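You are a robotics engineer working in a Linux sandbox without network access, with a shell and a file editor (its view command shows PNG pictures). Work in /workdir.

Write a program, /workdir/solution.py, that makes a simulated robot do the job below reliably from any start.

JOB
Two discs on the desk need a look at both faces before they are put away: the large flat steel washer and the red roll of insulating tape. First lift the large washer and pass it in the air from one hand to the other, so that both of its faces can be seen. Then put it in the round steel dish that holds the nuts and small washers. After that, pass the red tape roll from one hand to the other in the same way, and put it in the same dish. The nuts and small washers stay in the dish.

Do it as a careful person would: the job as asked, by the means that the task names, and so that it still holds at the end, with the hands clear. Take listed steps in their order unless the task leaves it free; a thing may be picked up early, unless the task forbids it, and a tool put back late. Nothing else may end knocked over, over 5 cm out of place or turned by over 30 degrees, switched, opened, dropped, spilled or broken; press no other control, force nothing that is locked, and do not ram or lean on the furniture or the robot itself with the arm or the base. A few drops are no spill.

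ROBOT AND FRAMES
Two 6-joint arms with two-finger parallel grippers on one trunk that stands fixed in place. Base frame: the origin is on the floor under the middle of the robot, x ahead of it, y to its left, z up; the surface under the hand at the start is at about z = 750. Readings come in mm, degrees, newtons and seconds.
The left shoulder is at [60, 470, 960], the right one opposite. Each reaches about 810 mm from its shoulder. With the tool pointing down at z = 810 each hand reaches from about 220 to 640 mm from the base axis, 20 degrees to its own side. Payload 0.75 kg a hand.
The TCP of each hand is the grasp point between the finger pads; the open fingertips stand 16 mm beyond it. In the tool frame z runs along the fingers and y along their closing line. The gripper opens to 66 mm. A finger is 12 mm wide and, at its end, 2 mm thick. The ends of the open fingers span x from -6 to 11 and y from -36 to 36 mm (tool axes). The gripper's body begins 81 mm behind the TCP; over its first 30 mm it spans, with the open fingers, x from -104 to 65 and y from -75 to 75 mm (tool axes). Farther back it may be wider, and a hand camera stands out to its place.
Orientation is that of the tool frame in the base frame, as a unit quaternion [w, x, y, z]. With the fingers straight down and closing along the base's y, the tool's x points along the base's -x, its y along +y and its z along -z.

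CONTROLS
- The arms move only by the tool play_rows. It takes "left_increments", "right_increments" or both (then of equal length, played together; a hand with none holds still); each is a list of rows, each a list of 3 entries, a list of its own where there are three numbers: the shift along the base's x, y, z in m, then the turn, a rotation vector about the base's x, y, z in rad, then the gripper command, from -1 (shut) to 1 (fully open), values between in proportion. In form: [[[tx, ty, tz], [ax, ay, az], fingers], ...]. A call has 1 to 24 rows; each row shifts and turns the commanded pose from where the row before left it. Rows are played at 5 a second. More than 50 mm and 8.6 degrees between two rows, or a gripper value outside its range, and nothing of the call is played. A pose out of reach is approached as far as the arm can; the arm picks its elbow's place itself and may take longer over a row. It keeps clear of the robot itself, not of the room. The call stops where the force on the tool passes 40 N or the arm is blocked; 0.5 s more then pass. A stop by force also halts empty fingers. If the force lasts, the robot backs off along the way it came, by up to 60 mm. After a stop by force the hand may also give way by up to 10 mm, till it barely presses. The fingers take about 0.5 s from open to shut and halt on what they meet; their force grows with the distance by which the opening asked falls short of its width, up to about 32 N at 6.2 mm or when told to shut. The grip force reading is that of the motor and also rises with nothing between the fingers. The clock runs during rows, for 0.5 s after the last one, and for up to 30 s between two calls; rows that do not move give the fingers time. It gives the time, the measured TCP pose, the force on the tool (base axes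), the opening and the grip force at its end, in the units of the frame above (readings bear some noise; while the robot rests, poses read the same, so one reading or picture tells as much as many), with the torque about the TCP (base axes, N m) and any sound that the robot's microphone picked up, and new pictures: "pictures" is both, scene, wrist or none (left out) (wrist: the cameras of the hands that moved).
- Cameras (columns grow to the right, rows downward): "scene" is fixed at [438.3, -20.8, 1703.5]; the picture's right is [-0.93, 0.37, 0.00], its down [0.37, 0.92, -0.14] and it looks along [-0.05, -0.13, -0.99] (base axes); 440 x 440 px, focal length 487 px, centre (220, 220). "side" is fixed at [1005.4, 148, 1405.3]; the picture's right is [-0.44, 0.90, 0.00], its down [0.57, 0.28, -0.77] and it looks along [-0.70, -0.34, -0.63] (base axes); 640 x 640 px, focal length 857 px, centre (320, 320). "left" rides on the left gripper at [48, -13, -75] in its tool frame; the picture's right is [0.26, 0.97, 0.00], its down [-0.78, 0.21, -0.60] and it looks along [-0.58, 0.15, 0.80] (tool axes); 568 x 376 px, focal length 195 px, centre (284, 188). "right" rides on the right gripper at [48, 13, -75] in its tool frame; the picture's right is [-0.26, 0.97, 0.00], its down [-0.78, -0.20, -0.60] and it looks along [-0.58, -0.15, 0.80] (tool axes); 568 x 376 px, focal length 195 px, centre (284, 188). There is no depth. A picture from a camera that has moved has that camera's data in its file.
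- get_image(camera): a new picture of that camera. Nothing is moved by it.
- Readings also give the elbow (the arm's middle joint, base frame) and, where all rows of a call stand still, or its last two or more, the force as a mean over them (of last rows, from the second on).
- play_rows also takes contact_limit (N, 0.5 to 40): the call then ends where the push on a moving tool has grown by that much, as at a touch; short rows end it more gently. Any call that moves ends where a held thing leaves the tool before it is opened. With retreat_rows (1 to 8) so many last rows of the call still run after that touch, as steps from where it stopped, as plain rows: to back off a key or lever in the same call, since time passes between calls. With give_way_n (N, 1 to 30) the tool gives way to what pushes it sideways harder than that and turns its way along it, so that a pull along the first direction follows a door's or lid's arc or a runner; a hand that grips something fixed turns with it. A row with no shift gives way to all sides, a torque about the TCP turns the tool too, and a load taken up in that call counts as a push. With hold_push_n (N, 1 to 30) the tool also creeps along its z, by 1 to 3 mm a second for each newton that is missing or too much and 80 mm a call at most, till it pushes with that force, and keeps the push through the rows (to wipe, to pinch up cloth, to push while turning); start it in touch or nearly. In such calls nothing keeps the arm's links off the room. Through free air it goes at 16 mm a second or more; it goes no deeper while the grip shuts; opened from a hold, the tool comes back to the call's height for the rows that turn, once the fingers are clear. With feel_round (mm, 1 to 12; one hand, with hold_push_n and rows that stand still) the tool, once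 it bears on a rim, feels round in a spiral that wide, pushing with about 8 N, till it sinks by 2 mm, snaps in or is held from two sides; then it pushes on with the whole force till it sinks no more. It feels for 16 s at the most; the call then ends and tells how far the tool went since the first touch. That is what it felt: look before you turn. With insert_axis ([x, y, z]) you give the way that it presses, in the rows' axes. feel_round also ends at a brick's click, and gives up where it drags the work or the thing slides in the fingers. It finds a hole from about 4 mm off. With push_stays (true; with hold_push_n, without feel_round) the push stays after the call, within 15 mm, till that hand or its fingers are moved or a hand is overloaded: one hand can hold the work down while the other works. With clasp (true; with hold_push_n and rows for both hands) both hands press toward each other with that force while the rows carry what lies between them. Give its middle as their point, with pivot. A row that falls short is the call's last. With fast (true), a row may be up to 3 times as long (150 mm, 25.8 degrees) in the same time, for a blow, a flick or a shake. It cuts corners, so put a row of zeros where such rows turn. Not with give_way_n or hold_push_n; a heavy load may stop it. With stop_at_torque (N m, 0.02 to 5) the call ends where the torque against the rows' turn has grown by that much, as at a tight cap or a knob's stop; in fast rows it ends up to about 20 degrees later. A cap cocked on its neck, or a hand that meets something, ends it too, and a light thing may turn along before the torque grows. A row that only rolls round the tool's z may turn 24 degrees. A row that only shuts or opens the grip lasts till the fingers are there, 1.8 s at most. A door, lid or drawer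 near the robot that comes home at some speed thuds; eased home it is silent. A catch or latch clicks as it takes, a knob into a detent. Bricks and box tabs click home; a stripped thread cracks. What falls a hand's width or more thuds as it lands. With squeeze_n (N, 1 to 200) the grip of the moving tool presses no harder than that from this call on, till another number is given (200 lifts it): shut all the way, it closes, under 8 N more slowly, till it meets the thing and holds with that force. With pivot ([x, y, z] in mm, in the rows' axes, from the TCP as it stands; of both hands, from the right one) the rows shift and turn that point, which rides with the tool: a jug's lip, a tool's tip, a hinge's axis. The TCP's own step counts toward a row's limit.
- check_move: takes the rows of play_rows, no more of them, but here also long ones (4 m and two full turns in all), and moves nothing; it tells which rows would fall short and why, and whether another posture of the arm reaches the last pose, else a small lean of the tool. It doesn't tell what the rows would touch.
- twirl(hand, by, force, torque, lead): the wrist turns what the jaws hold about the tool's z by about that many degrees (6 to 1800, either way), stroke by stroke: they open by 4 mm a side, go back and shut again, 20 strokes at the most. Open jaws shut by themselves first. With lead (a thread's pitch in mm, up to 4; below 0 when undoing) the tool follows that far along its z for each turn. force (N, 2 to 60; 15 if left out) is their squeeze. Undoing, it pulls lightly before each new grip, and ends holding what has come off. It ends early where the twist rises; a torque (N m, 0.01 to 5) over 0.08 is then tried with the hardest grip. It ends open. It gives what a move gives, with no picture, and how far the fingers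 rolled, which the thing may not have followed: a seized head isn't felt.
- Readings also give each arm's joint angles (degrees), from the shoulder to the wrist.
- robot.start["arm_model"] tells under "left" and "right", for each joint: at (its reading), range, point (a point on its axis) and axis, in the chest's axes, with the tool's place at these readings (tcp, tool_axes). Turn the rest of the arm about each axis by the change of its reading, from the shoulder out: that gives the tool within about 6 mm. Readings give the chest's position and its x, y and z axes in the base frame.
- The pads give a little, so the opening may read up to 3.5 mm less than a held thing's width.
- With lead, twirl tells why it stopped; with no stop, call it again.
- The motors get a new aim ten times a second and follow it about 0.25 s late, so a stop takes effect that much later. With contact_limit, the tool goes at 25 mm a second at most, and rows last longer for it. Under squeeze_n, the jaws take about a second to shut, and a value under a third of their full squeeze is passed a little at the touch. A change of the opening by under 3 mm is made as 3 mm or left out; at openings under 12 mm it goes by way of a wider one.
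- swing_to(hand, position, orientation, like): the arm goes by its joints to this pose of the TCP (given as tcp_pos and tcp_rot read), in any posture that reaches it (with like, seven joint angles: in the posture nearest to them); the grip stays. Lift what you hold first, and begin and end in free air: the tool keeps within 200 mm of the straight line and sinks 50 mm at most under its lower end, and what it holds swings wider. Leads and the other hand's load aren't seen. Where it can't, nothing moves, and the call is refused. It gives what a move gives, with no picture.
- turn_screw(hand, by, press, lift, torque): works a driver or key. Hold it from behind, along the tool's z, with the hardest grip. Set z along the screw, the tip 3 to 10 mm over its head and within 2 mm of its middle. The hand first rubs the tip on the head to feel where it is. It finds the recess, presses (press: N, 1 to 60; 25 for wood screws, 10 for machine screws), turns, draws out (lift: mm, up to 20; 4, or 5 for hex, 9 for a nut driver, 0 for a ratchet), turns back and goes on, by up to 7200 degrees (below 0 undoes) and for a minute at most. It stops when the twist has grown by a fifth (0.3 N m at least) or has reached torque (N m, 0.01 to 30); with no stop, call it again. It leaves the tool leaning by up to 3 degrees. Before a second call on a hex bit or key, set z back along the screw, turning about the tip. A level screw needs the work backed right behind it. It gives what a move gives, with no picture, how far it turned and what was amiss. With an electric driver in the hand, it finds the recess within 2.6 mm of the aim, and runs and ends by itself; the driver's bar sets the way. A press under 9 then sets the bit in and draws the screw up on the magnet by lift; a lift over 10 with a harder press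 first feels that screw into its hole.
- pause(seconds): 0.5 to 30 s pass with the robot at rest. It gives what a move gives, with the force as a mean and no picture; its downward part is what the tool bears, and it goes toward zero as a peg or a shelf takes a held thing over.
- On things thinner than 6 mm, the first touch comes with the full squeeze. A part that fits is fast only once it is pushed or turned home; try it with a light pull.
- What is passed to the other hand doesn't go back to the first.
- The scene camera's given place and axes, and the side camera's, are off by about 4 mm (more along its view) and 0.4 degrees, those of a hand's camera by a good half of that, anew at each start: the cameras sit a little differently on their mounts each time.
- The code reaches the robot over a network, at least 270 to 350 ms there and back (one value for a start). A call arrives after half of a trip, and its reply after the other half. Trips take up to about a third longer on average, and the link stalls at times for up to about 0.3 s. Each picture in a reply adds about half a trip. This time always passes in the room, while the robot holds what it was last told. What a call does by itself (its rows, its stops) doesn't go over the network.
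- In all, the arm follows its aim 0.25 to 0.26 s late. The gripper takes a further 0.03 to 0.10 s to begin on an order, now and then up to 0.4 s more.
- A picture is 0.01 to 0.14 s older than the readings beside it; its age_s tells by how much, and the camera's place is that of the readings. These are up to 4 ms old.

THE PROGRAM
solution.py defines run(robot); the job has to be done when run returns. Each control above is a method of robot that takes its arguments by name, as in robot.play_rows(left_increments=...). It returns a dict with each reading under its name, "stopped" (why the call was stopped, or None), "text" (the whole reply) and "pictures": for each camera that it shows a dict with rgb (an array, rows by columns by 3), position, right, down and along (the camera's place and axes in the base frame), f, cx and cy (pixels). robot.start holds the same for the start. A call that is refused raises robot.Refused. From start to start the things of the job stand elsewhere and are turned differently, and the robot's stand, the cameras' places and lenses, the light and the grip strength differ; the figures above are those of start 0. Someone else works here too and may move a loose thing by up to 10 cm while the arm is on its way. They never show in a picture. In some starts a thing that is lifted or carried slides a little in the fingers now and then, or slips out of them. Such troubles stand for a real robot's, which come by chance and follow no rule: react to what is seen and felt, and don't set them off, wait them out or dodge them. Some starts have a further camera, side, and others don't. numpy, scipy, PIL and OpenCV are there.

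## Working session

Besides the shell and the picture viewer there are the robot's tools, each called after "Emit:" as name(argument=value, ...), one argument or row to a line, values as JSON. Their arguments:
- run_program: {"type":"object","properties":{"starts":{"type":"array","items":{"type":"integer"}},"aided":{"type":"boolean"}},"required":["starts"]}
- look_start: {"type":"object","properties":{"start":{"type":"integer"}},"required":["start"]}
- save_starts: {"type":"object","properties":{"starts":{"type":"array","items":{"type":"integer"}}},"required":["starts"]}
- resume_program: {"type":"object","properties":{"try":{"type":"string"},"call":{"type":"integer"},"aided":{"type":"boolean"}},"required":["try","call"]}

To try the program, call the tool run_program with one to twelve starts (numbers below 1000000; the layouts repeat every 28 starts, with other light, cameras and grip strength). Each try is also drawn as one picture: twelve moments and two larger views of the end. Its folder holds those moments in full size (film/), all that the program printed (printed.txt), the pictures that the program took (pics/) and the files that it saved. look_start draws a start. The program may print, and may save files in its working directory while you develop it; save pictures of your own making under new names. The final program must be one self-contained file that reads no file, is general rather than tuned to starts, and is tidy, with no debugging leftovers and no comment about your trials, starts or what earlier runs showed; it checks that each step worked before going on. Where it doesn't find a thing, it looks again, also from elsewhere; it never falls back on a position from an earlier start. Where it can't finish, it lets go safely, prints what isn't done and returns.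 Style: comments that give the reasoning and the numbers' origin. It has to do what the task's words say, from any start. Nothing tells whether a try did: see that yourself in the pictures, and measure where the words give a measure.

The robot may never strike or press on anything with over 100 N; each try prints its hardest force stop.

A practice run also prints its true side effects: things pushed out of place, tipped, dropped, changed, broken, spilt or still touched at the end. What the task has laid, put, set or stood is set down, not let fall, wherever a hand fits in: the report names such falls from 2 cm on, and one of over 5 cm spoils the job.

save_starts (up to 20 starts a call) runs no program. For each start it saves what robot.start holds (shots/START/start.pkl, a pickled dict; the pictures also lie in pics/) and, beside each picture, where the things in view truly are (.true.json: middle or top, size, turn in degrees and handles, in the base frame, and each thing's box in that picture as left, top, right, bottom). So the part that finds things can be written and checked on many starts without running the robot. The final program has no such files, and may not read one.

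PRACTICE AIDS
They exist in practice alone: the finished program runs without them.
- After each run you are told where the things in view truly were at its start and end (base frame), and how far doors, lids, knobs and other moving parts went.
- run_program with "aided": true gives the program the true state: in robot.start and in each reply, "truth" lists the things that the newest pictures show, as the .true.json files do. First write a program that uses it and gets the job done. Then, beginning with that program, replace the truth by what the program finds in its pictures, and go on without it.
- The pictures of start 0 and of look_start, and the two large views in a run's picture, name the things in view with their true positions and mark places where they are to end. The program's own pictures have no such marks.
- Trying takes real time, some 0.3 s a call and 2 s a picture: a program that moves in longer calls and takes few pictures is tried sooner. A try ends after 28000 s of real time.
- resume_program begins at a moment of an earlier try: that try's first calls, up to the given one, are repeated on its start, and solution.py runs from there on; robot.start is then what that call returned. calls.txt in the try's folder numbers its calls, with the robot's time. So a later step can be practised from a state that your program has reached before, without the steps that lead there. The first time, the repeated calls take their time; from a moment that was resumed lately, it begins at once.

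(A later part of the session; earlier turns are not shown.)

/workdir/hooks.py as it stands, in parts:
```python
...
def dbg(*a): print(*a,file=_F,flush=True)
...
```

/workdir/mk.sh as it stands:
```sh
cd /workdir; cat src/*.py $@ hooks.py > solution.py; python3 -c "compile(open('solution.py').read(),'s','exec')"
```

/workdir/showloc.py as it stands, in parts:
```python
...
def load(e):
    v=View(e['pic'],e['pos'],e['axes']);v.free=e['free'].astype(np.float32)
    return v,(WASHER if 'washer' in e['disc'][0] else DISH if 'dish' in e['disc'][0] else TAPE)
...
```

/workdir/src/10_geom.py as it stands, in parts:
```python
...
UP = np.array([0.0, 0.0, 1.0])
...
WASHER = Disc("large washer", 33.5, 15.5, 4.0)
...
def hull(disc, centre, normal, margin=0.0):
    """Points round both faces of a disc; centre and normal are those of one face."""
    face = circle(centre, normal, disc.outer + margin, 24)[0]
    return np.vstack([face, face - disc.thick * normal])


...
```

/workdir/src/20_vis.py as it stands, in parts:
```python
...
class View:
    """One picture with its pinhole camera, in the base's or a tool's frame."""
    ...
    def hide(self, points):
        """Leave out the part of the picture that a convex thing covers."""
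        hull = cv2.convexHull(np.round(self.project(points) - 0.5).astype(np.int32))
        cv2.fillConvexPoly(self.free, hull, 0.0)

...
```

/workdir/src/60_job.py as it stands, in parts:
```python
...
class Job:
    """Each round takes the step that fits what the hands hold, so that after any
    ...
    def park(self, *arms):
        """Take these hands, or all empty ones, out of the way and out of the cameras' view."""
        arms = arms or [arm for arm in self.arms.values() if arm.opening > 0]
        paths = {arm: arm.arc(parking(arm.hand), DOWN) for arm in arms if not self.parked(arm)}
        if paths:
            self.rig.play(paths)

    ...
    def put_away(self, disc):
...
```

Emit:
run_program(
  starts=[0,3,5,17,110,113],
  aided=true,
)

```text
start 0: the program ran to its end; ended at 533 s after 193 calls; force stops 0; side effects: big washer was dropped, not set down; tape was dropped, not set down; large steel washer was let fall 6 cm into its place; insulating tape was let fall 6 cm into its place; picture: runs/019_start0/film.png
truly, at the start (base frame, mm): large steel washer middle [432.0, -24.0, 752.0], turned -147.0 degrees; steel parts dish middle [611.0, -138.0, 771.0], turned 155.0 degrees; insulating tape middle [436.0, -219.0, 759.0], turned 44.0 degrees; blue press top middle [431.0, -447.0, 850.0], turned to 0.0 degrees (shut 0.0, open 20.0); gel bottle cap middle [431.0, -447.0, 836.0], turned 154.0 degrees; hand gel bottle middle [431.0, -447.0, 794.0], turned 154.0 degrees; nut middle [580.0, -143.0, 768.0], turned 155.0 degrees; nut middle [598.0, -165.0, 768.0], turned -165.0 degrees; nut middle [625.0, -167.0, 768.0], turned 165.0 degrees; washer middle [606.0, -111.0, 765.0], turned 155.0 degrees; washer middle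 [638.0, -127.0, 765.0], turned 155.0 degrees
truly, at the end (base frame, mm): large steel washer middle [599.0, -157.0, 774.0], turned 89.0 degrees; steel parts dish middle [611.0, -138.0, 771.0], turned 155.0 degrees; insulating tape middle [598.0, -158.0, 786.0], turned 17.0 degrees; blue press top middle [431.0, -447.0, 850.0], turned to 0.0 degrees (shut 0.0, open 20.0); gel bottle cap middle [431.0, -447.0, 836.0], turned 154.0 degrees; hand gel bottle middle [431.0, -447.0, 794.0], turned 154.0 degrees; parts scale tare button middle [394.0, -710.0, 769.0], slid to -0.0 (shut 0.0, open 2.0); parts scale middle [480.0, -655.0, 759.0], turned -90.0 degrees; circuit board middle [605.0, 595.0, 757.0], turned -90.0 degrees; battery rack middle [605.0, 415.0, 761.0], turned -90.0 degrees
truly, parts that move: blue press top turns from 0 (shut) to 20 (open) degrees: 0 at the start, 0 to 0 on the way, 0 at the end; parts scale tare button slides from 0 (shut) to 2 (open) mm: -0 at the start, -0 to -0 on the way, -0 at the end; motor test rig lid turns from 0 (shut) to 125 (open) degrees: -0 at the start, -0 to -0 on the way, -0 at the end; battery tester lid turns from 0 (shut) to 125 (open) degrees: -0 at the start, -0 to -0 on the way, -0 at the end; front thumb screw turns from 0 (shut) to 720 (open) degrees: 0 at the start, 0 to 0 on the way, 0 at the end; back thumb screw turns from 0 (shut) to 720 (open) degrees: 0 at the start, 0 to 0 on the way, 0 at the end; motor switch slides from 0 (shut) to 12 (open) mm: 0 at the start, 0 to 0 on the way, 0 at the end
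With the large washer: dropped on purpose.
With the large washer: stopped in row 7 (right hand): the held thing left the tool; the commanded pose is now the measured one.
With the large washer: stopped in row 13 (left hand): the held thing left the tool; the commanded pose is now the measured one.
With the large washer: dropped on purpose.
With the red tape roll: dropped on purpose.
With the red tape roll: dropped on purpose.
With the red tape roll: the right hand's camera doesn't find the steel dish.
The large washer was passed and lies in the dish.
The red tape roll was passed and lies in the dish.

start 3: the program ran to its end; ended at 457 s after 168 calls; force stops 0; side effects: big washer was dropped, not set down; tape was dropped, not set down; large steel washer was let fall 8 cm into its place; insulating tape was let fall 11 cm into its place; picture: runs/019_start3/film.png
truly, at the start (base frame, mm): large steel washer middle [342.0, 10.0, 752.0], turned -118.0 degrees; steel parts dish middle [574.0, -69.0, 771.0], turned -104.0 degrees; insulating tape middle [392.0, -185.0, 759.0], turned -77.0 degrees; blue press top middle [369.0, -293.0, 850.0], turned to 0.0 degrees (shut 0.0, open 20.0); gel bottle cap middle [369.0, -293.0, 836.0], turned 154.0 degrees; hand gel bottle middle [369.0, -293.0, 794.0], turned 154.0 degrees; washer middle [549.0, -79.0, 765.0], turned -104.0 degrees; nut middle [585.0, -99.0, 768.0], turned -104.0 degrees; washer middle [557.0, -44.0, 765.0], turned -104.0 degrees; nut middle [603.0, -76.0, 768.0], turned -64.0 degrees; nut middle [599.0, -49.0, 768.0], turned -94.0 degrees
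truly, at the end (base frame, mm): large steel washer middle [564.0, -87.0, 772.0], turned 115.0 degrees; steel parts dish middle [574.0, -69.0, 771.0], turned -104.0 degrees; insulating tape middle [563.0, -88.0, 784.0], turned 28.0 degrees; blue press top middle [369.0, -293.0, 850.0], turned to 0.0 degrees (shut 0.0, open 20.0); gel bottle cap middle [369.0, -293.0, 836.0], turned 154.0 degrees; parts scale tare button middle [394.0, -710.0, 769.0], slid to -0.0 (shut 0.0, open 2.0); parts scale middle [480.0, -655.0, 759.0], turned -90.0 degrees; hand gel bottle middle [369.0, -293.0, 794.0], turned 154.0 degrees; rechargeable battery middle [587.0, 451.0, 778.0], turned 21.0 degrees; rechargeable battery middle [587.0, 415.0, 778.0], turned 58.0 degrees; circuit board middle [605.0, 595.0, 757.0], turned -90.0 degrees; rechargeable battery middle [587.0, 379.0, 778.0], turned 95.0 degrees; battery rack middle [605.0, 415.0, 761.0], turned -90.0 degrees
truly, parts that move: blue press top turns from 0 (shut) to 20 (open) degrees: 0 at the start, 0 to 0 on the way, 0 at the end; parts scale tare button slides from 0 (shut) to 2 (open) mm: -0 at the start, -0 to -0 on the way, -0 at the end; motor test rig lid turns from 0 (shut) to 125 (open) degrees: -0 at the start, -0 to -0 on the way, -0 at the end; motor switch slides from 0 (shut) to 12 (open) mm: 0 at the start, 0 to 0 on the way, 0 at the end
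With the large washer: dropped on purpose.
With the large washer: dropped on purpose.
With the large washer: dropped on purpose.
With the red tape roll: dropped on purpose.
With the red tape roll: dropped on purpose.
With the red tape roll: the right hand's camera doesn't find the steel dish.
The large washer was passed and lies in the dish.
The red tape roll was passed and lies in the dish.

start 5: the program ran to its end; ended at 377 s after 98 calls; force stops 1, the hardest at 40 N; side effects: big washer on the floor; picture: runs/019_start5/film.png
truly, at the start (base frame, mm): large steel washer middle [429.0, 79.0, 752.0], turned 178.0 degrees; steel parts dish middle [603.0, 17.0, 771.0], turned -86.0 degrees; insulating tape middle [346.0, -63.0, 759.0], turned 38.0 degrees; blue press top middle [431.0, -258.0, 850.0], turned to 0.0 degrees (shut 0.0, open 20.0); gel bottle cap middle [431.0, -258.0, 836.0], turned 154.0 degrees; hand gel bottle middle [431.0, -258.0, 794.0], turned 154.0 degrees; washer middle [580.0, 35.0, 765.0], turned -86.0 degrees; washer middle [582.0, -1.0, 765.0], turned -86.0 degrees; nut middle [621.0, 43.0, 768.0], turned -76.0 degrees; nut middle [633.0, 19.0, 768.0], turned -46.0 degrees; nut middle [623.0, -8.0, 768.0], turned -86.0 degrees; rechargeable battery middle [587.0, 379.0, 778.0], turned 95.0 degrees
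truly, at the end (base frame, mm): large steel washer middle [433.0, -661.0, 2.0], turned 119.0 degrees; steel parts dish middle [603.0, 17.0, 771.0], turned -86.0 degrees; insulating tape middle [448.0, -150.0, 759.0], turned 29.0 degrees; parts scale tare button middle [394.0, -710.0, 769.0], slid to -0.0 (shut 0.0, open 2.0); parts scale middle [480.0, -655.0, 759.0], turned -90.0 degrees; blue press top middle [431.0, -258.0, 850.0], turned to 0.0 degrees (shut 0.0, open 20.0); gel bottle cap middle [431.0, -258.0, 836.0], turned 154.0 degrees; hand gel bottle middle [431.0, -258.0, 794.0], turned 154.0 degrees; battery rack middle [605.0, 415.0, 761.0], turned -90.0 degrees; motor test rig lid middle [561.0, -850.0, 807.0], turned to -0.0 degrees (shut 0.0, open 125.0)
truly, parts that move: blue press top turns from 0 (shut) to 20 (open) degrees: 0 at the start, 0 to 0 on the way, 0 at the end; parts scale tare button slides from 0 (shut) to 2 (open) mm: -0 at the start, -0 to -0 on the way, -0 at the end; motor test rig lid turns from 0 (shut) to 125 (open) degrees: -0 at the start, -0 to -0 on the way, -0 at the end; test button slides from 0 (shut) to 2 (open) mm: -0 at the start, -0 to -0 on the way, -0 at the end
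With the large washer: dropped on purpose.
With the large washer: a closer look doesn't find the large washer.
With the large washer: the large washer is no longer in the right hand.
With the large washer: a closer look doesn't find the large washer.
With the large washer: the right hand's camera doesn't find the large washer.
With the large washer: stopped in row 7 (right hand): the force on the tool passed its limit at 40 N (the readings are from after the stop); the commanded pose is now the measured one.
With the large washer: the right hand's fingers didn't get round the large washer's wall.
With the large washer: no hand gets at the large washer as it lies.
With the large washer: no hand gets at the large washer as it lies.
The large washer is NOT put away.
The red tape roll is NOT put away.

start 17: the program ran to its end; ended at 525 s after 193 calls; force stops 0; side effects: big washer was dropped, not set down; tape was dropped, not set down; large steel washer was let fall 9 cm into its place; insulating tape was let fall 6 cm into its place; picture: runs/019_start17/film.png
truly, at the start (base frame, mm): large steel washer middle [447.0, 129.0, 752.0], turned 13.0 degrees; steel parts dish middle [532.0, -50.0, 771.0], turned -54.0 degrees; insulating tape middle [316.0, -128.0, 759.0], turned 27.0 degrees; blue press top middle [381.0, -296.0, 850.0], turned to 0.0 degrees (shut 0.0, open 20.0); gel bottle cap middle [381.0, -296.0, 836.0], turned 154.0 degrees; hand gel bottle middle [381.0, -296.0, 794.0], turned 154.0 degrees; rechargeable battery middle [537.0, 329.0, 778.0], turned 95.0 degrees; nut middle [533.0, -18.0, 768.0], turned -44.0 degrees; washer middle [502.0, -47.0, 765.0], turned -54.0 degrees; washer middle [524.0, -76.0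, 765.0], turned -54.0 degrees; rechargeable battery middle [573.0, 329.0, 778.0], turned -16.0 degrees; rechargeable battery middle [537.0, 365.0, 778.0], turned 58.0 degrees; nut middle [556.0, -32.0, 768.0], turned -14.0 degrees; rechargeable battery middle [573.0, 365.0, 778.0], turned -53.0 degrees; nut middle [562.0, -60.0, 768.0], turned -54.0 degrees; battery rack middle [555.0, 365.0, 761.0], turned -90.0 degrees
truly, at the end (base frame, mm): large steel washer middle [525.0, -76.0, 770.0], turned 56.0 degrees; steel parts dish middle [532.0, -56.0, 771.0], turned -50.0 degrees; insulating tape middle [522.0, -30.0, 781.0], turned -1.0 degrees; blue press top middle [381.0, -296.0, 850.0], turned to 0.0 degrees (shut 0.0, open 20.0); gel bottle cap middle [381.0, -296.0, 836.0], turned 154.0 degrees; parts scale middle [430.0, -705.0, 759.0], turned -90.0 degrees; parts scale tare button middle [344.0, -760.0, 769.0], slid to -0.0 (shut 0.0, open 2.0); hand gel bottle middle [381.0, -296.0, 794.0], turned 154.0 degrees; rechargeable battery middle [537.0, 401.0, 778.0], turned 21.0 degrees; rechargeable battery middle [537.0, 365.0, 778.0], turned 58.0 degrees; rechargeable battery middle [573.0, 401.0, 778.0], turned -90.0 degrees; rechargeable battery middle [537.0, 329.0, 778.0], turned 95.0 degrees; rechargeable battery middle [573.0, 365.0, 778.0], turned -53.0 degrees; battery rack middle [555.0, 365.0, 761.0], turned -90.0 degrees; rechargeable battery middle [573.0, 329.0, 778.0], turned -16.0 degrees; video adapter middle [652.0, -535.0, 759.0], turned 0.0 degrees
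truly, parts that move: blue press top turns from 0 (shut) to 20 (open) degrees: 0 at the start, 0 to 0 on the way, 0 at the end; parts scale tare button slides from 0 (shut) to 2 (open) mm: -0 at the start, -0 to -0 on the way, -0 at the end; battery charger lid turns from 0 (shut) to 125 (open) degrees: -0 at the start, -0 to -0 on the way, -0 at the end; battery tester lid turns from 0 (shut) to 125 (open) degrees: -0 at the start, -0 to -0 on the way, -0 at the end; test button slides from 0 (shut) to 2 (open) mm: -0 at the start, -0 to -0 on the way, -0 at the end
With the large washer: dropped on purpose.
With the large washer: dropped on purpose.
With the large washer: dropped on purpose.
With the red tape roll: dropped on purpose.
With the red tape roll: dropped on purpose.
With the red tape roll: the left hand shut to 21 mm, not on the red tape roll's wall.
The large washer was passed and lies in the dish.
The red tape roll was passed and lies in the dish.

start 110: the program ran to its end; ended at 493 s after 180 calls; force stops 0; side effects: big washer was dropped, not set down; tape was dropped, not set down; large steel washer was let fall 5 cm into its place; insulating tape was let fall 8 cm into its place; picture: runs/019_start110/film.png
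truly, at the start (base frame, mm): large steel washer middle [267.0, 82.0, 752.0], turned -136.0 degrees; steel parts dish middle [527.0, 26.0, 771.0], turned -125.0 degrees; insulating tape middle [359.0, -142.0, 759.0], turned 89.0 degrees; blue press top middle [331.0, -226.0, 850.0], turned to 0.0 degrees (shut 0.0, open 20.0); gel bottle cap middle [331.0, -226.0, 836.0], turned 154.0 degrees; hand gel bottle middle [331.0, -226.0, 794.0], turned 154.0 degrees; nut middle [527.0, -6.0, 768.0], turned -125.0 degrees; washer middle [520.0, 55.0, 765.0], turned -125.0 degrees; washer middle [500.0, 25.0, 765.0], turned -125.0 degrees; rechargeable battery middle [487.0, 379.0, 778.0], turned 95.0 degrees; nut middle [552.0, 9.0, 768.0], turned -85.0 degrees; nut middle [558.0, 35.0, 768.0], turned -115.0 degrees; rechargeable battery middle [487.0, 415.0, 778.0], turned 58.0 degrees; battery rack middle [505.0, 415.0, 761.0], turned -90.0 degrees; rechargeable battery middle [487.0, 451.0, 778.0], turned 21.0 degrees; small usb plug middle [678.0, -233.0, 753.0], turned -58.0 degrees
truly, at the end (base frame, mm): large steel washer middle [506.0, 13.0, 771.0], turned -44.0 degrees; steel parts dish middle [527.0, 26.0, 771.0], turned -125.0 degrees; insulating tape middle [521.0, 50.0, 779.0], turned 178.0 degrees; parts scale middle [380.0, -655.0, 759.0], turned -90.0 degrees; parts scale tare button middle [294.0, -710.0, 769.0], slid to -0.0 (shut 0.0, open 2.0); rechargeable battery middle [487.0, 451.0, 778.0], turned 21.0 degrees; rechargeable battery middle [487.0, 415.0, 778.0], turned 58.0 degrees; circuit board middle [505.0, 595.0, 757.0], turned -90.0 degrees; rechargeable battery middle [523.0, 451.0, 778.0], turned -90.0 degrees; rechargeable battery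 middle [487.0, 379.0, 778.0], turned 95.0 degrees; rechargeable battery middle [523.0, 415.0, 778.0], turned -53.0 degrees; battery rack middle [505.0, 415.0, 761.0], turned -90.0 degrees; blue press top middle [331.0, -226.0, 850.0], turned to 0.0 degrees (shut 0.0, open 20.0); rechargeable battery middle [523.0, 379.0, 778.0], turned -16.0 degrees; gel bottle cap middle [331.0, -226.0, 836.0], turned 154.0 degrees; monitor lead plug middle [602.0, -541.0, 758.0], turned 0.0 degrees
truly, parts that move: blue press top turns from 0 (shut) to 20 (open) degrees: 0 at the start, 0 to 0 on the way, 0 at the end; battery charger lid turns from 0 (shut) to 125 (open) degrees: -0 at the start, -0 to -0 on the way, -0 at the end; test button slides from 0 (shut) to 2 (open) mm: -0 at the start, -0 to -0 on the way, -0 at the end; battery tester lid turns from 0 (shut) to 125 (open) degrees: -0 at the start, -0 to -0 on the way, -0 at the end; parts scale tare button slides from 0 (shut) to 2 (open) mm: -0 at the start, -0 to -0 on the way, -0 at the end; motor test rig lid turns from 0 (shut) to 125 (open) degrees: -0 at the start, -0 to -0 on the way, -0 at the end
With the large washer: dropped on purpose.
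With the large washer: dropped on purpose.
With the large washer: dropped on purpose.
With the red tape roll: dropped on purpose.
With the red tape roll: dropped on purpose.
With the red tape roll: the left hand's camera doesn't find the steel dish.
The large washer was passed and lies in the dish.
The red tape roll was passed and lies in the dish.

start 113: the program ran to its end; ended at 513 s after 192 calls; force stops 0; side effects: big washer was dropped, not set down; tape was dropped, not set down; large steel washer was let fall 9 cm into its place; insulating tape was let fall 7 cm into its place; picture: runs/019_start113/film.png
truly, at the start (base frame, mm): large steel washer middle [314.0, 50.0, 752.0], turned -90.0 degrees; steel parts dish middle [454.0, -50.0, 771.0], turned -90.0 degrees; insulating tape middle [378.0, -255.0, 759.0], turned -115.0 degrees; blue press top middle [315.0, -343.0, 850.0], turned to 0.0 degrees (shut 0.0, open 20.0); gel bottle cap middle [315.0, -343.0, 836.0], turned 154.0 degrees; hand gel bottle middle [315.0, -343.0, 794.0], turned 154.0 degrees; washer middle [432.0, -30.0, 765.0], turned -90.0 degrees; nut middle [474.0, -25.0, 768.0], turned -80.0 degrees; washer middle [432.0, -66.0, 765.0], turned -90.0 degrees; nut middle [484.0, -50.0, 768.0], turned -50.0 degrees; nut middle [472.0, -76.0, 768.0], turned -90.0 degrees; rechargeable battery middle [587.0, 329.0, 778.0], turned 95.0 degrees; rechargeable battery middle [587.0, 365.0, 778.0], turned 58.0 degrees; rechargeable battery middle [623.0, 329.0, 778.0], turned -16.0 degrees
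truly, at the end (base frame, mm): large steel washer middle [448.0, -44.0, 771.0], turned 90.0 degrees; steel parts dish middle [460.0, -50.0, 771.0], turned -95.0 degrees; insulating tape middle [451.0, -26.0, 783.0], turned 87.0 degrees; blue press top middle [315.0, -343.0, 850.0], turned to 0.0 degrees (shut 0.0, open 20.0); gel bottle cap middle [315.0, -343.0, 836.0], turned 154.0 degrees; hand gel bottle middle [315.0, -343.0, 794.0], turned 154.0 degrees; parts scale tare button middle [394.0, -760.0, 769.0], slid to -0.0 (shut 0.0, open 2.0); parts scale middle [480.0, -705.0, 759.0], turned -90.0 degrees; rechargeable battery middle [587.0, 401.0, 778.0], turned 21.0 degrees; circuit board middle [605.0, 545.0, 757.0], turned -90.0 degrees; rechargeable battery middle [587.0, 365.0, 778.0], turned 58.0 degrees; rechargeable battery middle [623.0, 401.0, 778.0], turned -90.0 degrees; rechargeable battery middle [587.0, 329.0, 778.0], turned 95.0 degrees; battery rack middle [605.0, 365.0, 761.0], turned -90.0 degrees; rechargeable battery middle [623.0, 365.0, 778.0], turned -53.0 degrees; soldering iron middle [630.0, 713.0, 795.0], turned -155.0 degrees
truly, parts that move: blue press top turns from 0 (shut) to 20 (open) degrees: 0 at the start, 0 to 0 on the way, 0 at the end; parts scale tare button slides from 0 (shut) to 2 (open) mm: -0 at the start, -0 to -0 on the way, -0 at the end; test button slides from 0 (shut) to 2 (open) mm: -0 at the start, -0 to -0 on the way, -0 at the end
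With the large washer: dropped on purpose.
With the large washer: stopped in row 7 (left hand): the held thing left the tool; the commanded pose is now the measured one.
With the large washer: stopped in row 6 (left hand): the held thing left the tool; the commanded pose is now the measured one.
With the large washer: stopped in row 4 (left hand): the held thing left the tool; the commanded pose is now the measured one.
With the large washer: dropped on purpose.
With the red tape roll: dropped on purpose.
With the red tape roll: dropped on purpose.
The large washer was passed and lies in the dish.
The red tape roll was passed and lies in the dish.
```

```bash
cd /workdir && cat > sm2.sh <<'E'
# steps, one line for each drop or trouble
for r in "$@"; do for d in runs/${r}*; do echo "-- $d"; grep "^==\|TROUBLE\|^real" $d/dbg.txt | grep -v "back_off\|== lay_down" | sed 's/large washer/W/;s/red tape roll/T/;s/^== //;s/(the readings are.*//;s/; the commanded.*//;s/  */ /g;s/\[ /[/g;s/\.[0-9]\b//g;s/\. / /g;s/\.\]/]/g;s/!! TROUBLE/!!/;s/ | $//' | cut -c1-130 | tr '\n' ';' | sed 's/;DROP/\n DROP/g;s/;!!/\n !!/g'; echo; done; done
E
bash sm2.sh 019
```

```text
-- runs/019_start0
fetch W t0;pass_on W t25
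 DROP tape [439 -180 799 ]
 !! dropped on purpose;fetch W t40;truth [440, -166, 763] tilt 19 dish [600 -134];fallen 5 [430 -164 754] -> [441 -164 764] [-0 18] tilt 19 0.97 0s;stance l cost 132 side 1 z [18 -44] y [8 4 -1] lean 40;stance r cost 9 side -1 z [0 -18] y [-10 0 -0] lean 0;set_aside W t69
 !! stopped in row 7 (right hand): the held thing left the tool;fetch W t81;truth [390, -26, 752] tilt 0 dish [600 -134];fallen 12 [380 -22 754] -> [390 -25 753] [-1 -0] tilt 2 1 0s;pass_on W t114
 !! stopped in row 13 (left hand): the held thing left the tool;fetch W t127;truth [493, -23, 752] tilt 0 dish [600 -134];fallen 19 [482 -20 754] -> [494 -22 753] [-2 -1] tilt 3 0.96 0s;fetch W t166;pass_on W t191;stow W t220
 DROP dish [593 -109 851]
 !! dropped on purpose;fetch W t236;truth [612, -129, 772] tilt 173 dish [600 -134];fallen 38 [600 -122 754] -> [611 -129 775] [2 6 ] tilt 7 0.76 11s;stance r cost 25 side -1 z [10 20] y [-8 4 -0] lean 30;stow W t276;indish True;fetch T t292;fetch T t321;pass_on T t344
 DROP 45 [480 0 965]
 !! dropped on purpose;fetch T t358;truth [468, 47, 759] tilt 180 dish [600 -134];fallen 63 [458 50 769] -> [472 40 767] [-3 0] tilt 4 0.99 0s;pass_on T t387;stow T t417
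 DROP dish [624 -143 846]
 !! dropped on purpose;fetch T t433;truth [645, -137, 781] tilt 15 dish [516 -600];fallen 75 [640 -136 769] -> [647 -135 790] [12 6] tilt 14 0.84 15s;stance r cost 107 side -1 z [18 23] y [-7 7 0] lean 45;stow T t502
 !! the right hand's camera doesn't find the steel dish;stow T t507;indish True;real 506;
-- runs/019_start110
fetch W t0;pass_on W t24
 DROP tape [331 -176 799 ]
 !! dropped on purpose;fetch W t40;truth [325, -173, 764] tilt 21 dish [526 18];fallen 5 [326 -176 754] -> [324 -173 766] [-16 -13] tilt 22 0.92 0s;stance l cost 92 side -1 z [27 -27] y [8 3 3] lean 45;stance r cost 69 side -1 z [39 -14] y [6 7 3] lean 40;set_aside W t72;fetch W t91;pass_on W t117
 DROP rim [488 97 814 ]
 !! dropped on purpose;fetch W t130;truth [490, 101, 779] tilt 57 dish [526 18];fallen 17 [486 94 754] -> [483 97 780] [-23 43] tilt 59 0.99 6s;stance l cost 28 side 1 z [20 -30] y [9 3 1] lean -20;stance r cost 455 side -1 z [37 -3] y [-7 0 -6] lean 45;set_aside W t166;fetch W t182;pass_on W t208;stow W t237
 DROP dish [527 16 834]
 !! dropped on purpose;fetch W t256;truth [525, 11, 774] tilt 172 dish [526 18];fallen 34 [520 8 754] -> [522 9 777] [-5 8] tilt 10 0.91 3s;stance r cost 31 side 1 z [27 16] y [-7 6 -1] lean 35;stow W t289;indish True;fetch T t304;pass_on T t326
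 DROP 45 [400 -50 965]
 !! dropped on purpose;fetch T t339;truth [383, -94, 759] tilt 180 dish [526 18];fallen 52 [380 -100 769] -> [383 -94 768] [-0 -0] tilt 0 0.99 0s;pass_on T t368;stow T t397
 DROP dish [504 21 864]
 !! dropped on purpose;fetch T t415;truth [508, 19, 783] tilt 6 dish [592 522];fallen 64 [516 16 769] -> [505 17 794] [-1 7] tilt 8 0.88 12s;stance l cost 86 side 1 z [15 -20] y [7 7 -0] lean 20;stow T t463
 !! the left hand's camera doesn't find the steel dish;stow T t468;indish True;real 474;
-- runs/019_start113
fetch W t0;pass_on W t25
 DROP tape [394 -303 799 ]
 !! dropped on purpose;fetch W t39;truth [346, -159, 752] tilt 0 dish [460 -48];fallen 5 [350 -156 754] -> [339 -161 754] [1 -0] tilt 2 1 0s;fetch W t73;pass_on W t99
 !! stopped in row 7 (left hand): the held thing left the tool;fetch W t110;truth [418, 91, 752] tilt 180 dish [460 -48];fallen 18 [422 92 754] -> [426 89 752] [-3 -1] tilt 3 1 0s;pass_on W t140
 !! stopped in row 6 (left hand): the held thing left the tool;fetch W t151;truth [415, 97, 752] tilt 180 dish [460 -48];fallen 25 [418 100 754] -> [423 95 751] [-3 -0] tilt 4 1 0s;pass_on W t181
 !! stopped in row 4 (left hand): the held thing left the tool;fetch W t194;truth [374, 6, 752] tilt 180 dish [460 -48];fallen 32 [372 8 754] -> [382 1 752] [-3 -0] tilt 4 1 0s;pass_on W t226;stow W t255
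 DROP dish [440 -54 855]
 !! dropped on purpose;fetch W t271;truth [442, -48, 769] tilt 0 dish [464 -48];fallen 44 [438 -48 754] -> [435 -52 773] [4 1] tilt 4 0.87 16s;stance r cost 18 side 1 z [0 0] y [-3 9 0 ] lean 5;stow W t312;indish True;fetch T t326;pass_on T t347
 DROP 45 [480 80 965]
 !! dropped on purpose;fetch T t360;truth [408, 100, 759] tilt 0 dish [464 -48];fallen 62 [412 102 769] -> [415 98 765] [-3 -0] tilt 4 0.98 0s;pass_on T t389;stow T t423
 DROP dish [464 -48 857]
 !! dropped on purpose;fetch T t440;truth [466, -49, 784] tilt 174 dish [460 -58];fallen 74 [478 -46 769] -> [461 -53 793] [-2 -1] tilt 3 0.83 15s;stance l cost 20 side 1 z [20 -20] y [7 6 0] lean 30;stow T t494;indish True;real 495;
-- runs/019_start17
fetch W t0;pass_on W t24
 DROP tape [352 -142 799 ]
 !! dropped on purpose;fetch W t39;truth [356, -138, 766] tilt 24 dish [534 -54];fallen 5 [354 -146 754] -> [358 -131 766] [21 -6] tilt 23 0.98 0s;stance l cost 118 side 1 z [-0 -31] y [8 4 -3 ] lean 45;stance r cost 8 side -1 z [-21 6] y [-6 6 3] lean 0;set_aside W t68;fetch W t82;pass_on W t108
 DROP rim [563 26 814 ]
 !! dropped on purpose;fetch W t122;truth [559, 30, 780] tilt 59 dish [534 -56];fallen 17 [562 30 754] -> [561 26 778] [21 43] tilt 58 0.77 10s;stance l cost 37 side 1 z [11 -40] y [-2 6 -7] lean 35;stance r cost 932 side -1 z [5 -18] y [-7 5 -2] lean 45;pass_on W t162;stow W t198
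 DROP dish [539 -73 863]
 !! dropped on purpose;fetch W t215;truth [544, -74, 772] tilt 170 dish [534 -56];fallen 29 [556 -94 754] -> [545 -69 774] [-6 -6] tilt 9 0.92 0s;stance r cost 15 side -1 z [15 10] y [-3 9 0] lean 10;stow W t245;indish True;fetch T t259;pass_on T t281
 DROP 45 [400 0 965]
 !! dropped on purpose;fetch T t294;truth [409, -33, 759] tilt 180 dish [534 -54];fallen 47 [410 -38 769] -> [408 -26 768] [-0 -1] tilt 1 0.97 0s;pass_on T t324;stow T t354
 DROP dish [546 -28 842]
 !! dropped on purpose;fetch T t373;truth [557, -31, 782] tilt 17 dish [712 506];fallen 59 [562 -36 769] -> [558 -24 794] [10 11] tilt 16 0.92 0s;stance l cost 122 side -1 z [27 -29 ] y [4 8 -2] lean 45
 !! the left hand shut to 21 mm, not on the T's wall;fetch T t445;truth [554, -31, 781] tilt 15 dish [532 -48];fallen 65 [558 -34 769] -> [556 -24 792] [8 10] tilt 13 0.95 1s;stance l cost 52 side 1 z [14 -42] y [8 4 -2] lean 45;stow T t505;indish True;real 461;
-- runs/019_start3
fetch W t0;pass_on W t26
 DROP tape [359 -149 799]
 !! dropped on purpose;fetch W t40;truth [360, -141, 763] tilt 19 dish [570 -66];fallen 5 [370 -132 754] -> [357 -134 765] [-7 15] tilt 18 0.95 0s;stance l cost 19 side 1 z [16 -31] y [8 4 -0 ] lean 20;stance r cost 10 side -1 z [7 -15] y [-9 -3 -0] lean 0;pass_on W t70
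 DROP rim [534 16 814 ]
 !! dropped on purpose;fetch W t84;truth [526, 31, 752] tilt 0 dish [570 -70];fallen 12 [524 34 754] -> [523 14 761] [-0 6] tilt 6 0.95 0s;pass_on W t116;stow W t147
 DROP dish [570 -70 873]
 !! dropped on purpose;fetch W t164;truth [572, -72, 773] tilt 173 dish [570 -66];fallen 24 [578 -68 754] -> [572 -68 777] [-6 -0] tilt 7 0.76 15s;stance r cost 24 side -1 z [28 9] y [-3 9 -0] lean 25;stow W t205;indish True;fetch T t220;fetch T t249;pass_on T t272
 DROP 45 [440 0 965]
 !! dropped on purpose;fetch T t286;truth [418, 32, 759] tilt 180 dish [570 -66];fallen 49 [414 34 769] -> [409 13 771] [0 5] tilt 6 0.96 0s;pass_on T t314;stow T t343
 DROP dish [555 -74 897]
 !! dropped on purpose;fetch T t360;truth [561, -63, 782] tilt 7 dish [422 -558];fallen 61 [554 -60 769] -> [561 -58 792] [-6 1] tilt 7 0.84 12s;stance r cost 85 side -1 z [21 11] y [-6 7 -0] lean 20;stow T t428
 !! the right hand's camera doesn't find the steel dish;stow T t432;indish True;real 420;
-- runs/019_start5
fetch W t0;fetch W t30;pass_on W t58
 DROP tape [289 -42 799 ]
 !! dropped on purpose;fetch W t71;truth [433, -661, 2] tilt 0 dish [598 20];fallen 11 [354 -56 754] -> None 3s
 !! a closer look doesn't find the W;fetch W t92;truth [433, -661, 2] tilt 0 dish [598 20];fallen 13 [380 -140 754] -> [368 -144 753] [-2 -20] tilt 21 0.48 16s;stance l cost 288 side -1 z [29 -13] y [7 6 2] lean 45;stance r cost 128 side 1 z [10 7] y [-8 -4 -2] lean -15
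 !! the W is no longer in the right hand;fetch W t137;truth [433, -661, 2] tilt 0 dish [598 20];fallen 19 [202 -222 754] -> None 13s
 !! a closer look doesn't find the W;fetch W t163;truth [433, -661, 2] tilt 0 dish [598 20];fallen 21 [392 -134 754] -> [381 -138 752] [0 -17] tilt 18 0.45 15s;stance l cost 281 side 1 z [9 -24] y [9 2 0] lean 45;stance r cost 126 side -1 z [-0 -1] y [-10 -0 0] lean -20
 !! the right hand's camera doesn't find the W;fetch W t211;truth [433, -661, 2] tilt 0 dish [598 20];fallen 28 [392 -134 754] -> [380 -139 755] [-7 -25] tilt 28 0.53 20s;stance l cost 355 side -1 z [25 -14] y [8 4 3] lean 45;stance r cost 124 side -1 z [37 2] y [4 7 4] lean 40
 !! stopped in row 7 (right hand): the force on the tool passed its limit at 40 N ;fetch W t263;truth [433, -661, 2] tilt 0 dish [598 20];fallen 33 [458 -142 754] -> [446 -148 756] [17 -26] tilt 34 0.48 17s;stance l cost 828 side 1 z [-3 -13] y [9 3 -1] lean 45;stance r cost 124 side -1 z [-26 14] y [-7 4 5] lean -15
 !! the right hand's fingers didn't get round the W's wall;fetch W t319;truth [433, -661, 2] tilt 0 dish [598 20];fallen 46 [458 -142 754] -> [445 -147 751] [8 -13] tilt 16 0.47 21s;stance l cost 498 side 1 z [5 -28 ] y [9 3 -0] lean 45;stance r cost 152 side 1 z [-12 3] y [-9 3 2] lean -10
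 !! no hand gets at the W as it lies;fetch W t348;truth [433, -661, 2] tilt 0 dish [598 20];fallen 48 [458 -142 754] -> [445 -147 752] [0 -17] tilt 18 0.43 16s;stance l cost 504 side 1 z [12 -24] y [9 3 0] lean 45;stance r cost 143 side 1 z [-3 -7] y [-10 0 0] lean -25
 !! no hand gets at the W as it lies;let_go W t376;real 491;
```

```bash
cd /workdir && bash mk.sh
```

```text
(no output)
```

Emit:
run_program(
  starts=[118,119],
)

```text
start 118: the program ran to its end; ended at 150 s after 59 calls; force stops 0; side effects: none; picture: runs/020_start118/film.png
truly, at the start (base frame, mm): large steel washer middle [468.0, 169.0, 752.0], turned -48.0 degrees; steel parts dish middle [577.0, -64.0, 771.0], turned -129.0 degrees; insulating tape middle [330.0, -92.0, 759.0], turned 138.0 degrees; blue press top middle [400.0, -343.0, 850.0], turned to 0.0 degrees (shut 0.0, open 20.0); gel bottle cap middle [400.0, -343.0, 836.0], turned 154.0 degrees; hand gel bottle middle [400.0, -343.0, 794.0], turned 154.0 degrees; washer middle [550.0, -63.0, 765.0], turned -129.0 degrees; nut middle [575.0, -96.0, 768.0], turned -129.0 degrees; washer middle [572.0, -35.0, 765.0], turned -129.0 degrees; nut middle [600.0, -83.0, 768.0], turned -89.0 degrees; nut middle [608.0, -57.0, 768.0], turned -119.0 degrees; rechargeable battery middle [587.0, 329.0, 778.0], turned 95.0 degrees; rechargeable battery middle [587.0, 365.0, 778.0], turned 58.0 degrees; rechargeable battery middle [623.0, 329.0, 778.0], turned -16.0 degrees
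truly, at the end (base frame, mm): large steel washer middle [553.0, -69.0, 771.0], turned 41.0 degrees; steel parts dish middle [577.0, -64.0, 771.0], turned -129.0 degrees; insulating tape middle [549.0, -72.0, 782.0], turned 179.0 degrees; blue press top middle [400.0, -343.0, 850.0], turned to 0.0 degrees (shut 0.0, open 20.0); gel bottle cap middle [400.0, -343.0, 836.0], turned 154.0 degrees; hand gel bottle middle [400.0, -343.0, 794.0], turned 154.0 degrees; parts scale tare button middle [394.0, -760.0, 769.0], slid to -0.0 (shut 0.0, open 2.0); parts scale middle [480.0, -705.0, 759.0], turned -90.0 degrees; circuit board middle [605.0, 545.0, 757.0], turned -90.0 degrees; rechargeable battery middle [587.0, 401.0, 778.0], turned 21.0 degrees; rechargeable battery middle [587.0, 365.0, 778.0], turned 58.0 degrees; rechargeable battery middle [623.0, 401.0, 778.0], turned -90.0 degrees; rechargeable battery middle [587.0, 329.0, 778.0], turned 95.0 degrees; battery rack middle [605.0, 365.0, 761.0], turned -90.0 degrees; rechargeable battery middle [623.0, 365.0, 778.0], turned -53.0 degrees; rechargeable battery middle [623.0, 329.0, 778.0], turned -16.0 degrees
truly, parts that move: blue press top turns from 0 (shut) to 20 (open) degrees: 0 at the start, 0 to 0 on the way, 0 at the end; parts scale tare button slides from 0 (shut) to 2 (open) mm: -0 at the start, -0 to -0 on the way, -0 at the end
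The large washer was passed and lies in the dish.
The red tape roll was passed and lies in the dish.

start 119: the program ran to its end; ended at 181 s after 72 calls; force stops 0; side effects: none; picture: runs/020_start119/film.png
truly, at the start (base frame, mm): large steel washer middle [422.0, 310.0, 752.0], turned -90.0 degrees; steel parts dish middle [554.0, 108.0, 771.0], turned -179.0 degrees; insulating tape middle [387.0, 75.0, 759.0], turned 165.0 degrees; blue press top middle [381.0, -161.0, 850.0], turned to 0.0 degrees (shut 0.0, open 20.0); gel bottle cap middle [381.0, -161.0, 836.0], turned 154.0 degrees; hand gel bottle middle [381.0, -161.0, 794.0], turned 154.0 degrees; nut middle [528.0, 89.0, 768.0], turned -179.0 degrees; nut middle [555.0, 78.0, 768.0], turned -139.0 degrees; washer middle [537.0, 130.0, 765.0], turned -179.0 degrees; nut middle [579.0, 89.0, 768.0], turned -169.0 degrees; washer middle [573.0, 130.0, 765.0], turned -179.0 degrees; rechargeable battery middle [537.0, 429.0, 778.0], turned 95.0 degrees; rechargeable battery middle [537.0, 465.0, 778.0], turned 58.0 degrees; rechargeable battery middle [573.0, 429.0, 778.0], turned -16.0 degrees; rechargeable battery middle [537.0, 501.0, 778.0], turned 21.0 degrees; rechargeable battery middle [573.0, 465.0, 778.0], turned -53.0 degrees
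truly, at the end (base frame, mm): large steel washer middle [538.0, 104.0, 773.0], turned 154.0 degrees; steel parts dish middle [554.0, 108.0, 771.0], turned -179.0 degrees; insulating tape middle [540.0, 106.0, 784.0], turned -134.0 degrees; parts scale tare button middle [344.0, -660.0, 769.0], slid to -0.0 (shut 0.0, open 2.0); parts scale middle [430.0, -605.0, 759.0], turned -90.0 degrees; rechargeable battery middle [537.0, 501.0, 778.0], turned 21.0 degrees; rechargeable battery middle [537.0, 465.0, 778.0], turned 58.0 degrees; rechargeable battery middle [537.0, 429.0, 778.0], turned 95.0 degrees; rechargeable battery middle [573.0, 501.0, 778.0], turned -90.0 degrees; rechargeable battery middle [573.0, 465.0, 778.0], turned -53.0 degrees; battery rack middle [555.0, 465.0, 761.0], turned -90.0 degrees; rechargeable battery middle [573.0, 429.0, 778.0], turned -16.0 degrees; circuit board middle [555.0, 645.0, 757.0], turned -90.0 degrees; test button middle [660.0, 435.0, 786.0], slid to -0.0 (shut 0.0, open 2.0); blue press top middle [381.0, -161.0, 850.0], turned to 0.0 degrees (shut 0.0, open 20.0); monitor lead plug middle [652.0, -490.0, 758.0], turned 0.0 degrees
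truly, parts that move: blue press top turns from 0 (shut) to 20 (open) degrees: 0 at the start, 0 to 0 on the way, 0 at the end; test button slides from 0 (shut) to 2 (open) mm: -0 at the start, -0 to -0 on the way, -0 at the end; battery charger lid turns from 0 (shut) to 125 (open) degrees: -0 at the start, -0 to -0 on the way, -0 at the end; motor test rig lid turns from 0 (shut) to 125 (open) degrees: -0 at the start, -0 to -0 on the way, -0 at the end; battery tester lid turns from 0 (shut) to 125 (open) degrees: -0 at the start, -0 to -0 on the way, -0 at the end; parts scale tare button slides from 0 (shut) to 2 (open) mm: -0 at the start, -0 to -0 on the way, -0 at the end
The large washer was passed and lies in the dish.
The red tape roll was passed and lies in the dish.
```

```bash
cd /workdir && cat > e3.py <<'E'


import pickle, json
from PIL import Image
def _pic(f):
    j=json.load(open(f+'.json'));j['rgb']=np.array(Image.open(f+'.png').convert('RGB'));return j
def run(robot):
    class F: pass
    f=F();D='/workdir/runs/018_start118/pics/'
    st=pickle.load(open('/workdir/shots/118/start.pkl','rb'));f.start=st
    job=Job(f);job.rig.robot=robot;job.rig.reply=robot.start
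    job.arms['left'].opening=32;job.arms['right'].opening=35
    b=job.begin
    def begin():
        b();job.passed=True;job.giver=job.arms['left'];job.taker=job.arms['right'];job.flat=False
        job.before=View(_pic(D+'002_scene'));job.before.hide(hull(WASHER,np.array([468,162,754.]),UP,8))
    job.begin=begin
    print(job.put_away(WASHER));job.park()
E
bash mk.sh e3.py
```

```text
(no output)
```

Emit:
save_starts(
  starts=[118],
)

```text
shots/118: start.pkl, pics/000_scene.true.json, pics/000_right.true.json, pics/000_left.true.json, pics/000_side.true.json
```

Emit:
resume_program(
  try="018_start118",
  call=26,
)

```text
start 118: the program ran to its end; ended at 132 s after 19 calls; force stops 0; side effects: big washer was dropped, not set down; large steel washer was let fall 13 cm into its place; picture: runs/022_start118/film.png
truly, at the start (base frame, mm): large steel washer middle [468.0, 169.0, 752.0], turned -48.0 degrees; steel parts dish middle [577.0, -64.0, 771.0], turned -129.0 degrees; insulating tape middle [330.0, -92.0, 759.0], turned 138.0 degrees; blue press top middle [400.0, -343.0, 850.0], turned to 0.0 degrees (shut 0.0, open 20.0); gel bottle cap middle [400.0, -343.0, 836.0], turned 154.0 degrees; hand gel bottle middle [400.0, -343.0, 794.0], turned 154.0 degrees; washer middle [550.0, -63.0, 765.0], turned -129.0 degrees; nut middle [575.0, -96.0, 768.0], turned -129.0 degrees; washer middle [572.0, -35.0, 765.0], turned -129.0 degrees; nut middle [600.0, -83.0, 768.0], turned -89.0 degrees; nut middle [608.0, -57.0, 768.0], turned -119.0 degrees; rechargeable battery middle [587.0, 329.0, 778.0], turned 95.0 degrees; rechargeable battery middle [587.0, 365.0, 778.0], turned 58.0 degrees; rechargeable battery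 middle [623.0, 329.0, 778.0], turned -16.0 degrees
truly, at the end (base frame, mm): large steel washer middle [556.0, -70.0, 771.0], turned 85.0 degrees; steel parts dish middle [577.0, -64.0, 771.0], turned -129.0 degrees; insulating tape middle [330.0, -92.0, 759.0], turned 138.0 degrees; blue press top middle [400.0, -343.0, 850.0], turned to 0.0 degrees (shut 0.0, open 20.0); gel bottle cap middle [400.0, -343.0, 836.0], turned 154.0 degrees; hand gel bottle middle [400.0, -343.0, 794.0], turned 154.0 degrees; parts scale tare button middle [394.0, -760.0, 769.0], slid to -0.0 (shut 0.0, open 2.0); parts scale middle [480.0, -705.0, 759.0], turned -90.0 degrees; circuit board middle [605.0, 545.0, 757.0], turned -90.0 degrees; rechargeable battery middle [587.0, 401.0, 778.0], turned 21.0 degrees; rechargeable battery middle [587.0, 365.0, 778.0], turned 58.0 degrees; rechargeable battery middle [623.0, 401.0, 778.0], turned -90.0 degrees; rechargeable battery middle [587.0, 329.0, 778.0], turned 95.0 degrees; battery rack middle [605.0, 365.0, 761.0], turned -90.0 degrees; soldering iron middle [630.0, 713.0, 795.0], turned -155.0 degrees; rechargeable battery middle [623.0, 365.0, 778.0], turned -53.0 degrees
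truly, parts that move: blue press top turns from 0 (shut) to 20 (open) degrees: 0 at the start, 0 to 0 on the way, 0 at the end; parts scale tare button slides from 0 (shut) to 2 (open) mm: -0 at the start, -0 to -0 on the way, -0 at the end
True
```

```bash
cd /workdir && grep -B7 "left the tool" runs/019_start113/dbg.txt | cut -c1-200; grep "plan best_st" runs/019_start113/dbg.txt; python3 - <<'E'
import glob,re,numpy as np
for d in sorted(glob.glob('runs/01[4-9]*')+glob.glob('runs/020*')):
    T=open(d+'/dbg.txt').read().split('\n');out=[]
    for i,l in enumerate(T):
        if 'l dish guess' in l and 'None' not in l and T[i-1].startswith('  loc') and T[i+2].startswith('  mo') and T[i+3].startswith('  mo'):
            a=[float(x) for x in re.findall(r'-?\d+\.?\d*',T[i+1])];e=[float(x) for x in re.findall(r'-?\d+\.?\d*',T[i-2].split('err')[1])][:3]
            out.append('%s z%.0f n(%.0f,%.0f) t%s'%(T[i+2][5],a[2],a[3],a[4],T[i+2].split('tilt ')[1]))
    print(d[5:],' | '.join(out))
E
```

```text
    at [329.7 -65.5 751.9] [-3.4  1.4]
  fingers l 0 -> 18.5 gf 32.6 moved [-1.9 -2.2 -0.2] F [-2.1, 4.3, 9.1]
  mo l t97 [305.9 -64.6 795.4] err [ -0.8   3.9 -14.1] [ 1.7  0.5 -0.1] F [  6 -14  -8] w 18.5 q [ 65  57  52   0  67 -43] tilt 5
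  mo l t99 [305.1 -60.7 911. ] err [-5.3 10.3  0.7] [0.2 0.1 0.1] F [-1  1 -9] w 18.5 q [ 65  46  46   0  83 -43] tilt 4
  loc 17 washer guess [ 7.6 22.9 12.9] [-5.   0.2] fit [ 2.8 23.9 12.7] [-5.3 -0.2] 0.96 76
== pass_on large washer t99
  tr l t102 [408.6  13.8 915. ] err [-39.7 -19.8  -2.8] [  1.8  -1.9 -20.2] F [  9 -16   3] w 0.0 q [ 58  44  51  -1  80 -13] tilt 5
!! TROUBLE stopped in row 7 (left hand): the held thing left the tool; the commanded pose is now the measured one | 
--
    at [419.4  85.7 752.9] [-3.5 -0.1]
  fingers l 0 -> 18.5 gf 33.3 moved [3.7 3.4 0.1] F [-3.1, 7.0, 11.0]
  mo l t138 [408.5  67.8 795.5] err [ -5.9  -0.2 -12.7] [ 0.9  1.1 -0.2] F [-1  1 -8] w 18.5 q [50 47 71 -2 61  6] tilt 2
  mo l t140 [402.6  67.6 911. ] err [ 2.5 -3.9  1.1] [ 0. -0. -0.] F [  0   1 -10] w 18.5 q [50 38 60 -2 80  5] tilt 2
  loc 24 washer guess [ 5.3 20.3 12.5] [-0.2 -0.2] fit [ 3.  24.  11.8] [-0.1 -0.3] 0.97 77
== pass_on large washer t140
  tr l t143 [482.9  65.3 982.3] err [-38.2  -6.1 -33. ] [ 14.7  -7.6 -19.2] F [-2  3 -1] w 0.0 q [43 37 58 12 76 20] tilt 15
!! TROUBLE stopped in row 6 (left hand): the held thing left the tool; the commanded pose is now the measured one | 
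--
  fingers l 0 -> 18.5 gf 33.3 moved [-2.2 -3.7  0. ] F [4.6, -7.4, 12.5]
  mo l t179 [395.9  69.9 795.6] err [ 1.5  2.1 -9.9] [1.  0.4 0.1] F [  0   1 -10] w 18.5 q [51 45 74 -4 60  7] tilt 4
  mo l t181 [397.4  72.  911. ] err [ 2.2 -4.4  0.7] [-0.1  0.   0.3] F [  0   1 -10] w 18.5 q [51 37 64 -3 79  6] tilt 3
  loc 31 washer guess [ 2.3 29.  12.5] [-0.2 -0.3] fit [ 3. 24. 12.] [-0.4  0. ] 1.0 79
== pass_on large washer t181
  tr l t184 [482.9  65.2 982.4] err [ 4.5 -0.7  3.2] [ 1.1 -1.   1. ] F [-4  2 -9] w 18.5 q [36 36 56 23 70 33] tilt 29
  tr l t186 [ 482.9   94.9 1007.4] err [-34.3 -37.4 -19.1] [ 53.9   3.6 -13.1] F [-6  3 -3] w 0.0 q [33 34 64 44 74 17] tilt 44
!! TROUBLE stopped in row 4 (left hand): the held thing left the tool; the commanded pose is now the measured one | 
  plan best_stance left yaw -59 side 1 cost 0 
  plan best_stance left yaw -65 side 1 cost 107 
  plan best_stance left yaw -93 side 1 cost 9 
  plan best_stance left yaw -108 side 1 cost 6 
  plan best_stance left yaw -46 side 1 cost 0 
  plan best_stance left yaw -46 side 1 cost 0 
  plan best_stance left yaw -56 side 1 cost 30 
  plan best_stance right yaw -26 side -1 cost 0 
  plan best_stance right yaw 73 side -1 cost 37 
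014_start2 l z792 n(-2,-3) t3 | l z793 n(-2,-4) t5
014_start3 r z795 n(-1,-2) t21 | r z796 n(-0,-2) t20
014_start7 l z793 n(-2,-3) t12 | l z792 n(-2,-3) t12
014_start8 r z792 n(-4,5) t38 | r z792 n(-3,5) t39
015_start108 l z795 n(1,2) t14 | l z796 n(1,2) t13
015_start109 l z791 n(-2,-2) t24 | l z791 n(-2,-2) t24
015_start110 r z794 n(3,-1) t29 | l z797 n(2,4) t18
015_start111 l z792 n(-1,-3) t19 | l z791 n(-1,-4) t19
015_start112 r z793 n(-1,-0) t19 | r z793 n(-1,-1) t18
015_start113 r z793 n(3,-2) t3 | l z794 n(-4,-1) t21
015_start114 
015_start115 r z795 n(-0,-2) t21 | r z795 n(-0,-2) t20
017_start114 l z792 n(-2,-4) t6 | l z793 n(-3,-3) t5
017_start116 r z797 n(-1,-2) t36 | r z797 n(-1,-2) t36
018_start117 l z794 n(2,2) t36 | l z794 n(2,3) t35
018_start118 r z793 n(2,-0) t21
018_start119 
018_start120 r z791 n(-4,4) t39 | r z793 n(-4,6) t38
018_start121 r z793 n(-1,2) t37 | r z793 n(-0,2) t37
018_start122 l z788 n(2,1) t31 | l z789 n(3,1) t32
018_start123 r z795 n(1,-1) t35 | r z795 n(1,-2) t36
018_start124 r z800 n(0,-3) t28 | l z792 n(-2,-3) t17
019_start0 r z793 n(-1,0) t31 | r z792 n(-1,0) t40
019_start110 r z794 n(4,-2) t33 | l z797 n(2,3) t21
019_start113 r z795 n(3,-1) t6 | l z794 n(-4,-1) t28
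019_start17 r z795 n(-1,-1) t16 | l z795 n(0,1) t44
019_start3 r z795 n(-0,-2) t26 | r z796 n(0,-2) t22
019_start5 
020_start118 r z793 n(2,-1) t21 | r z793 n(2,-1) t21
020_start119 l z793 n(-2,-3) t11 | l z793 n(-1,-3) t13
```

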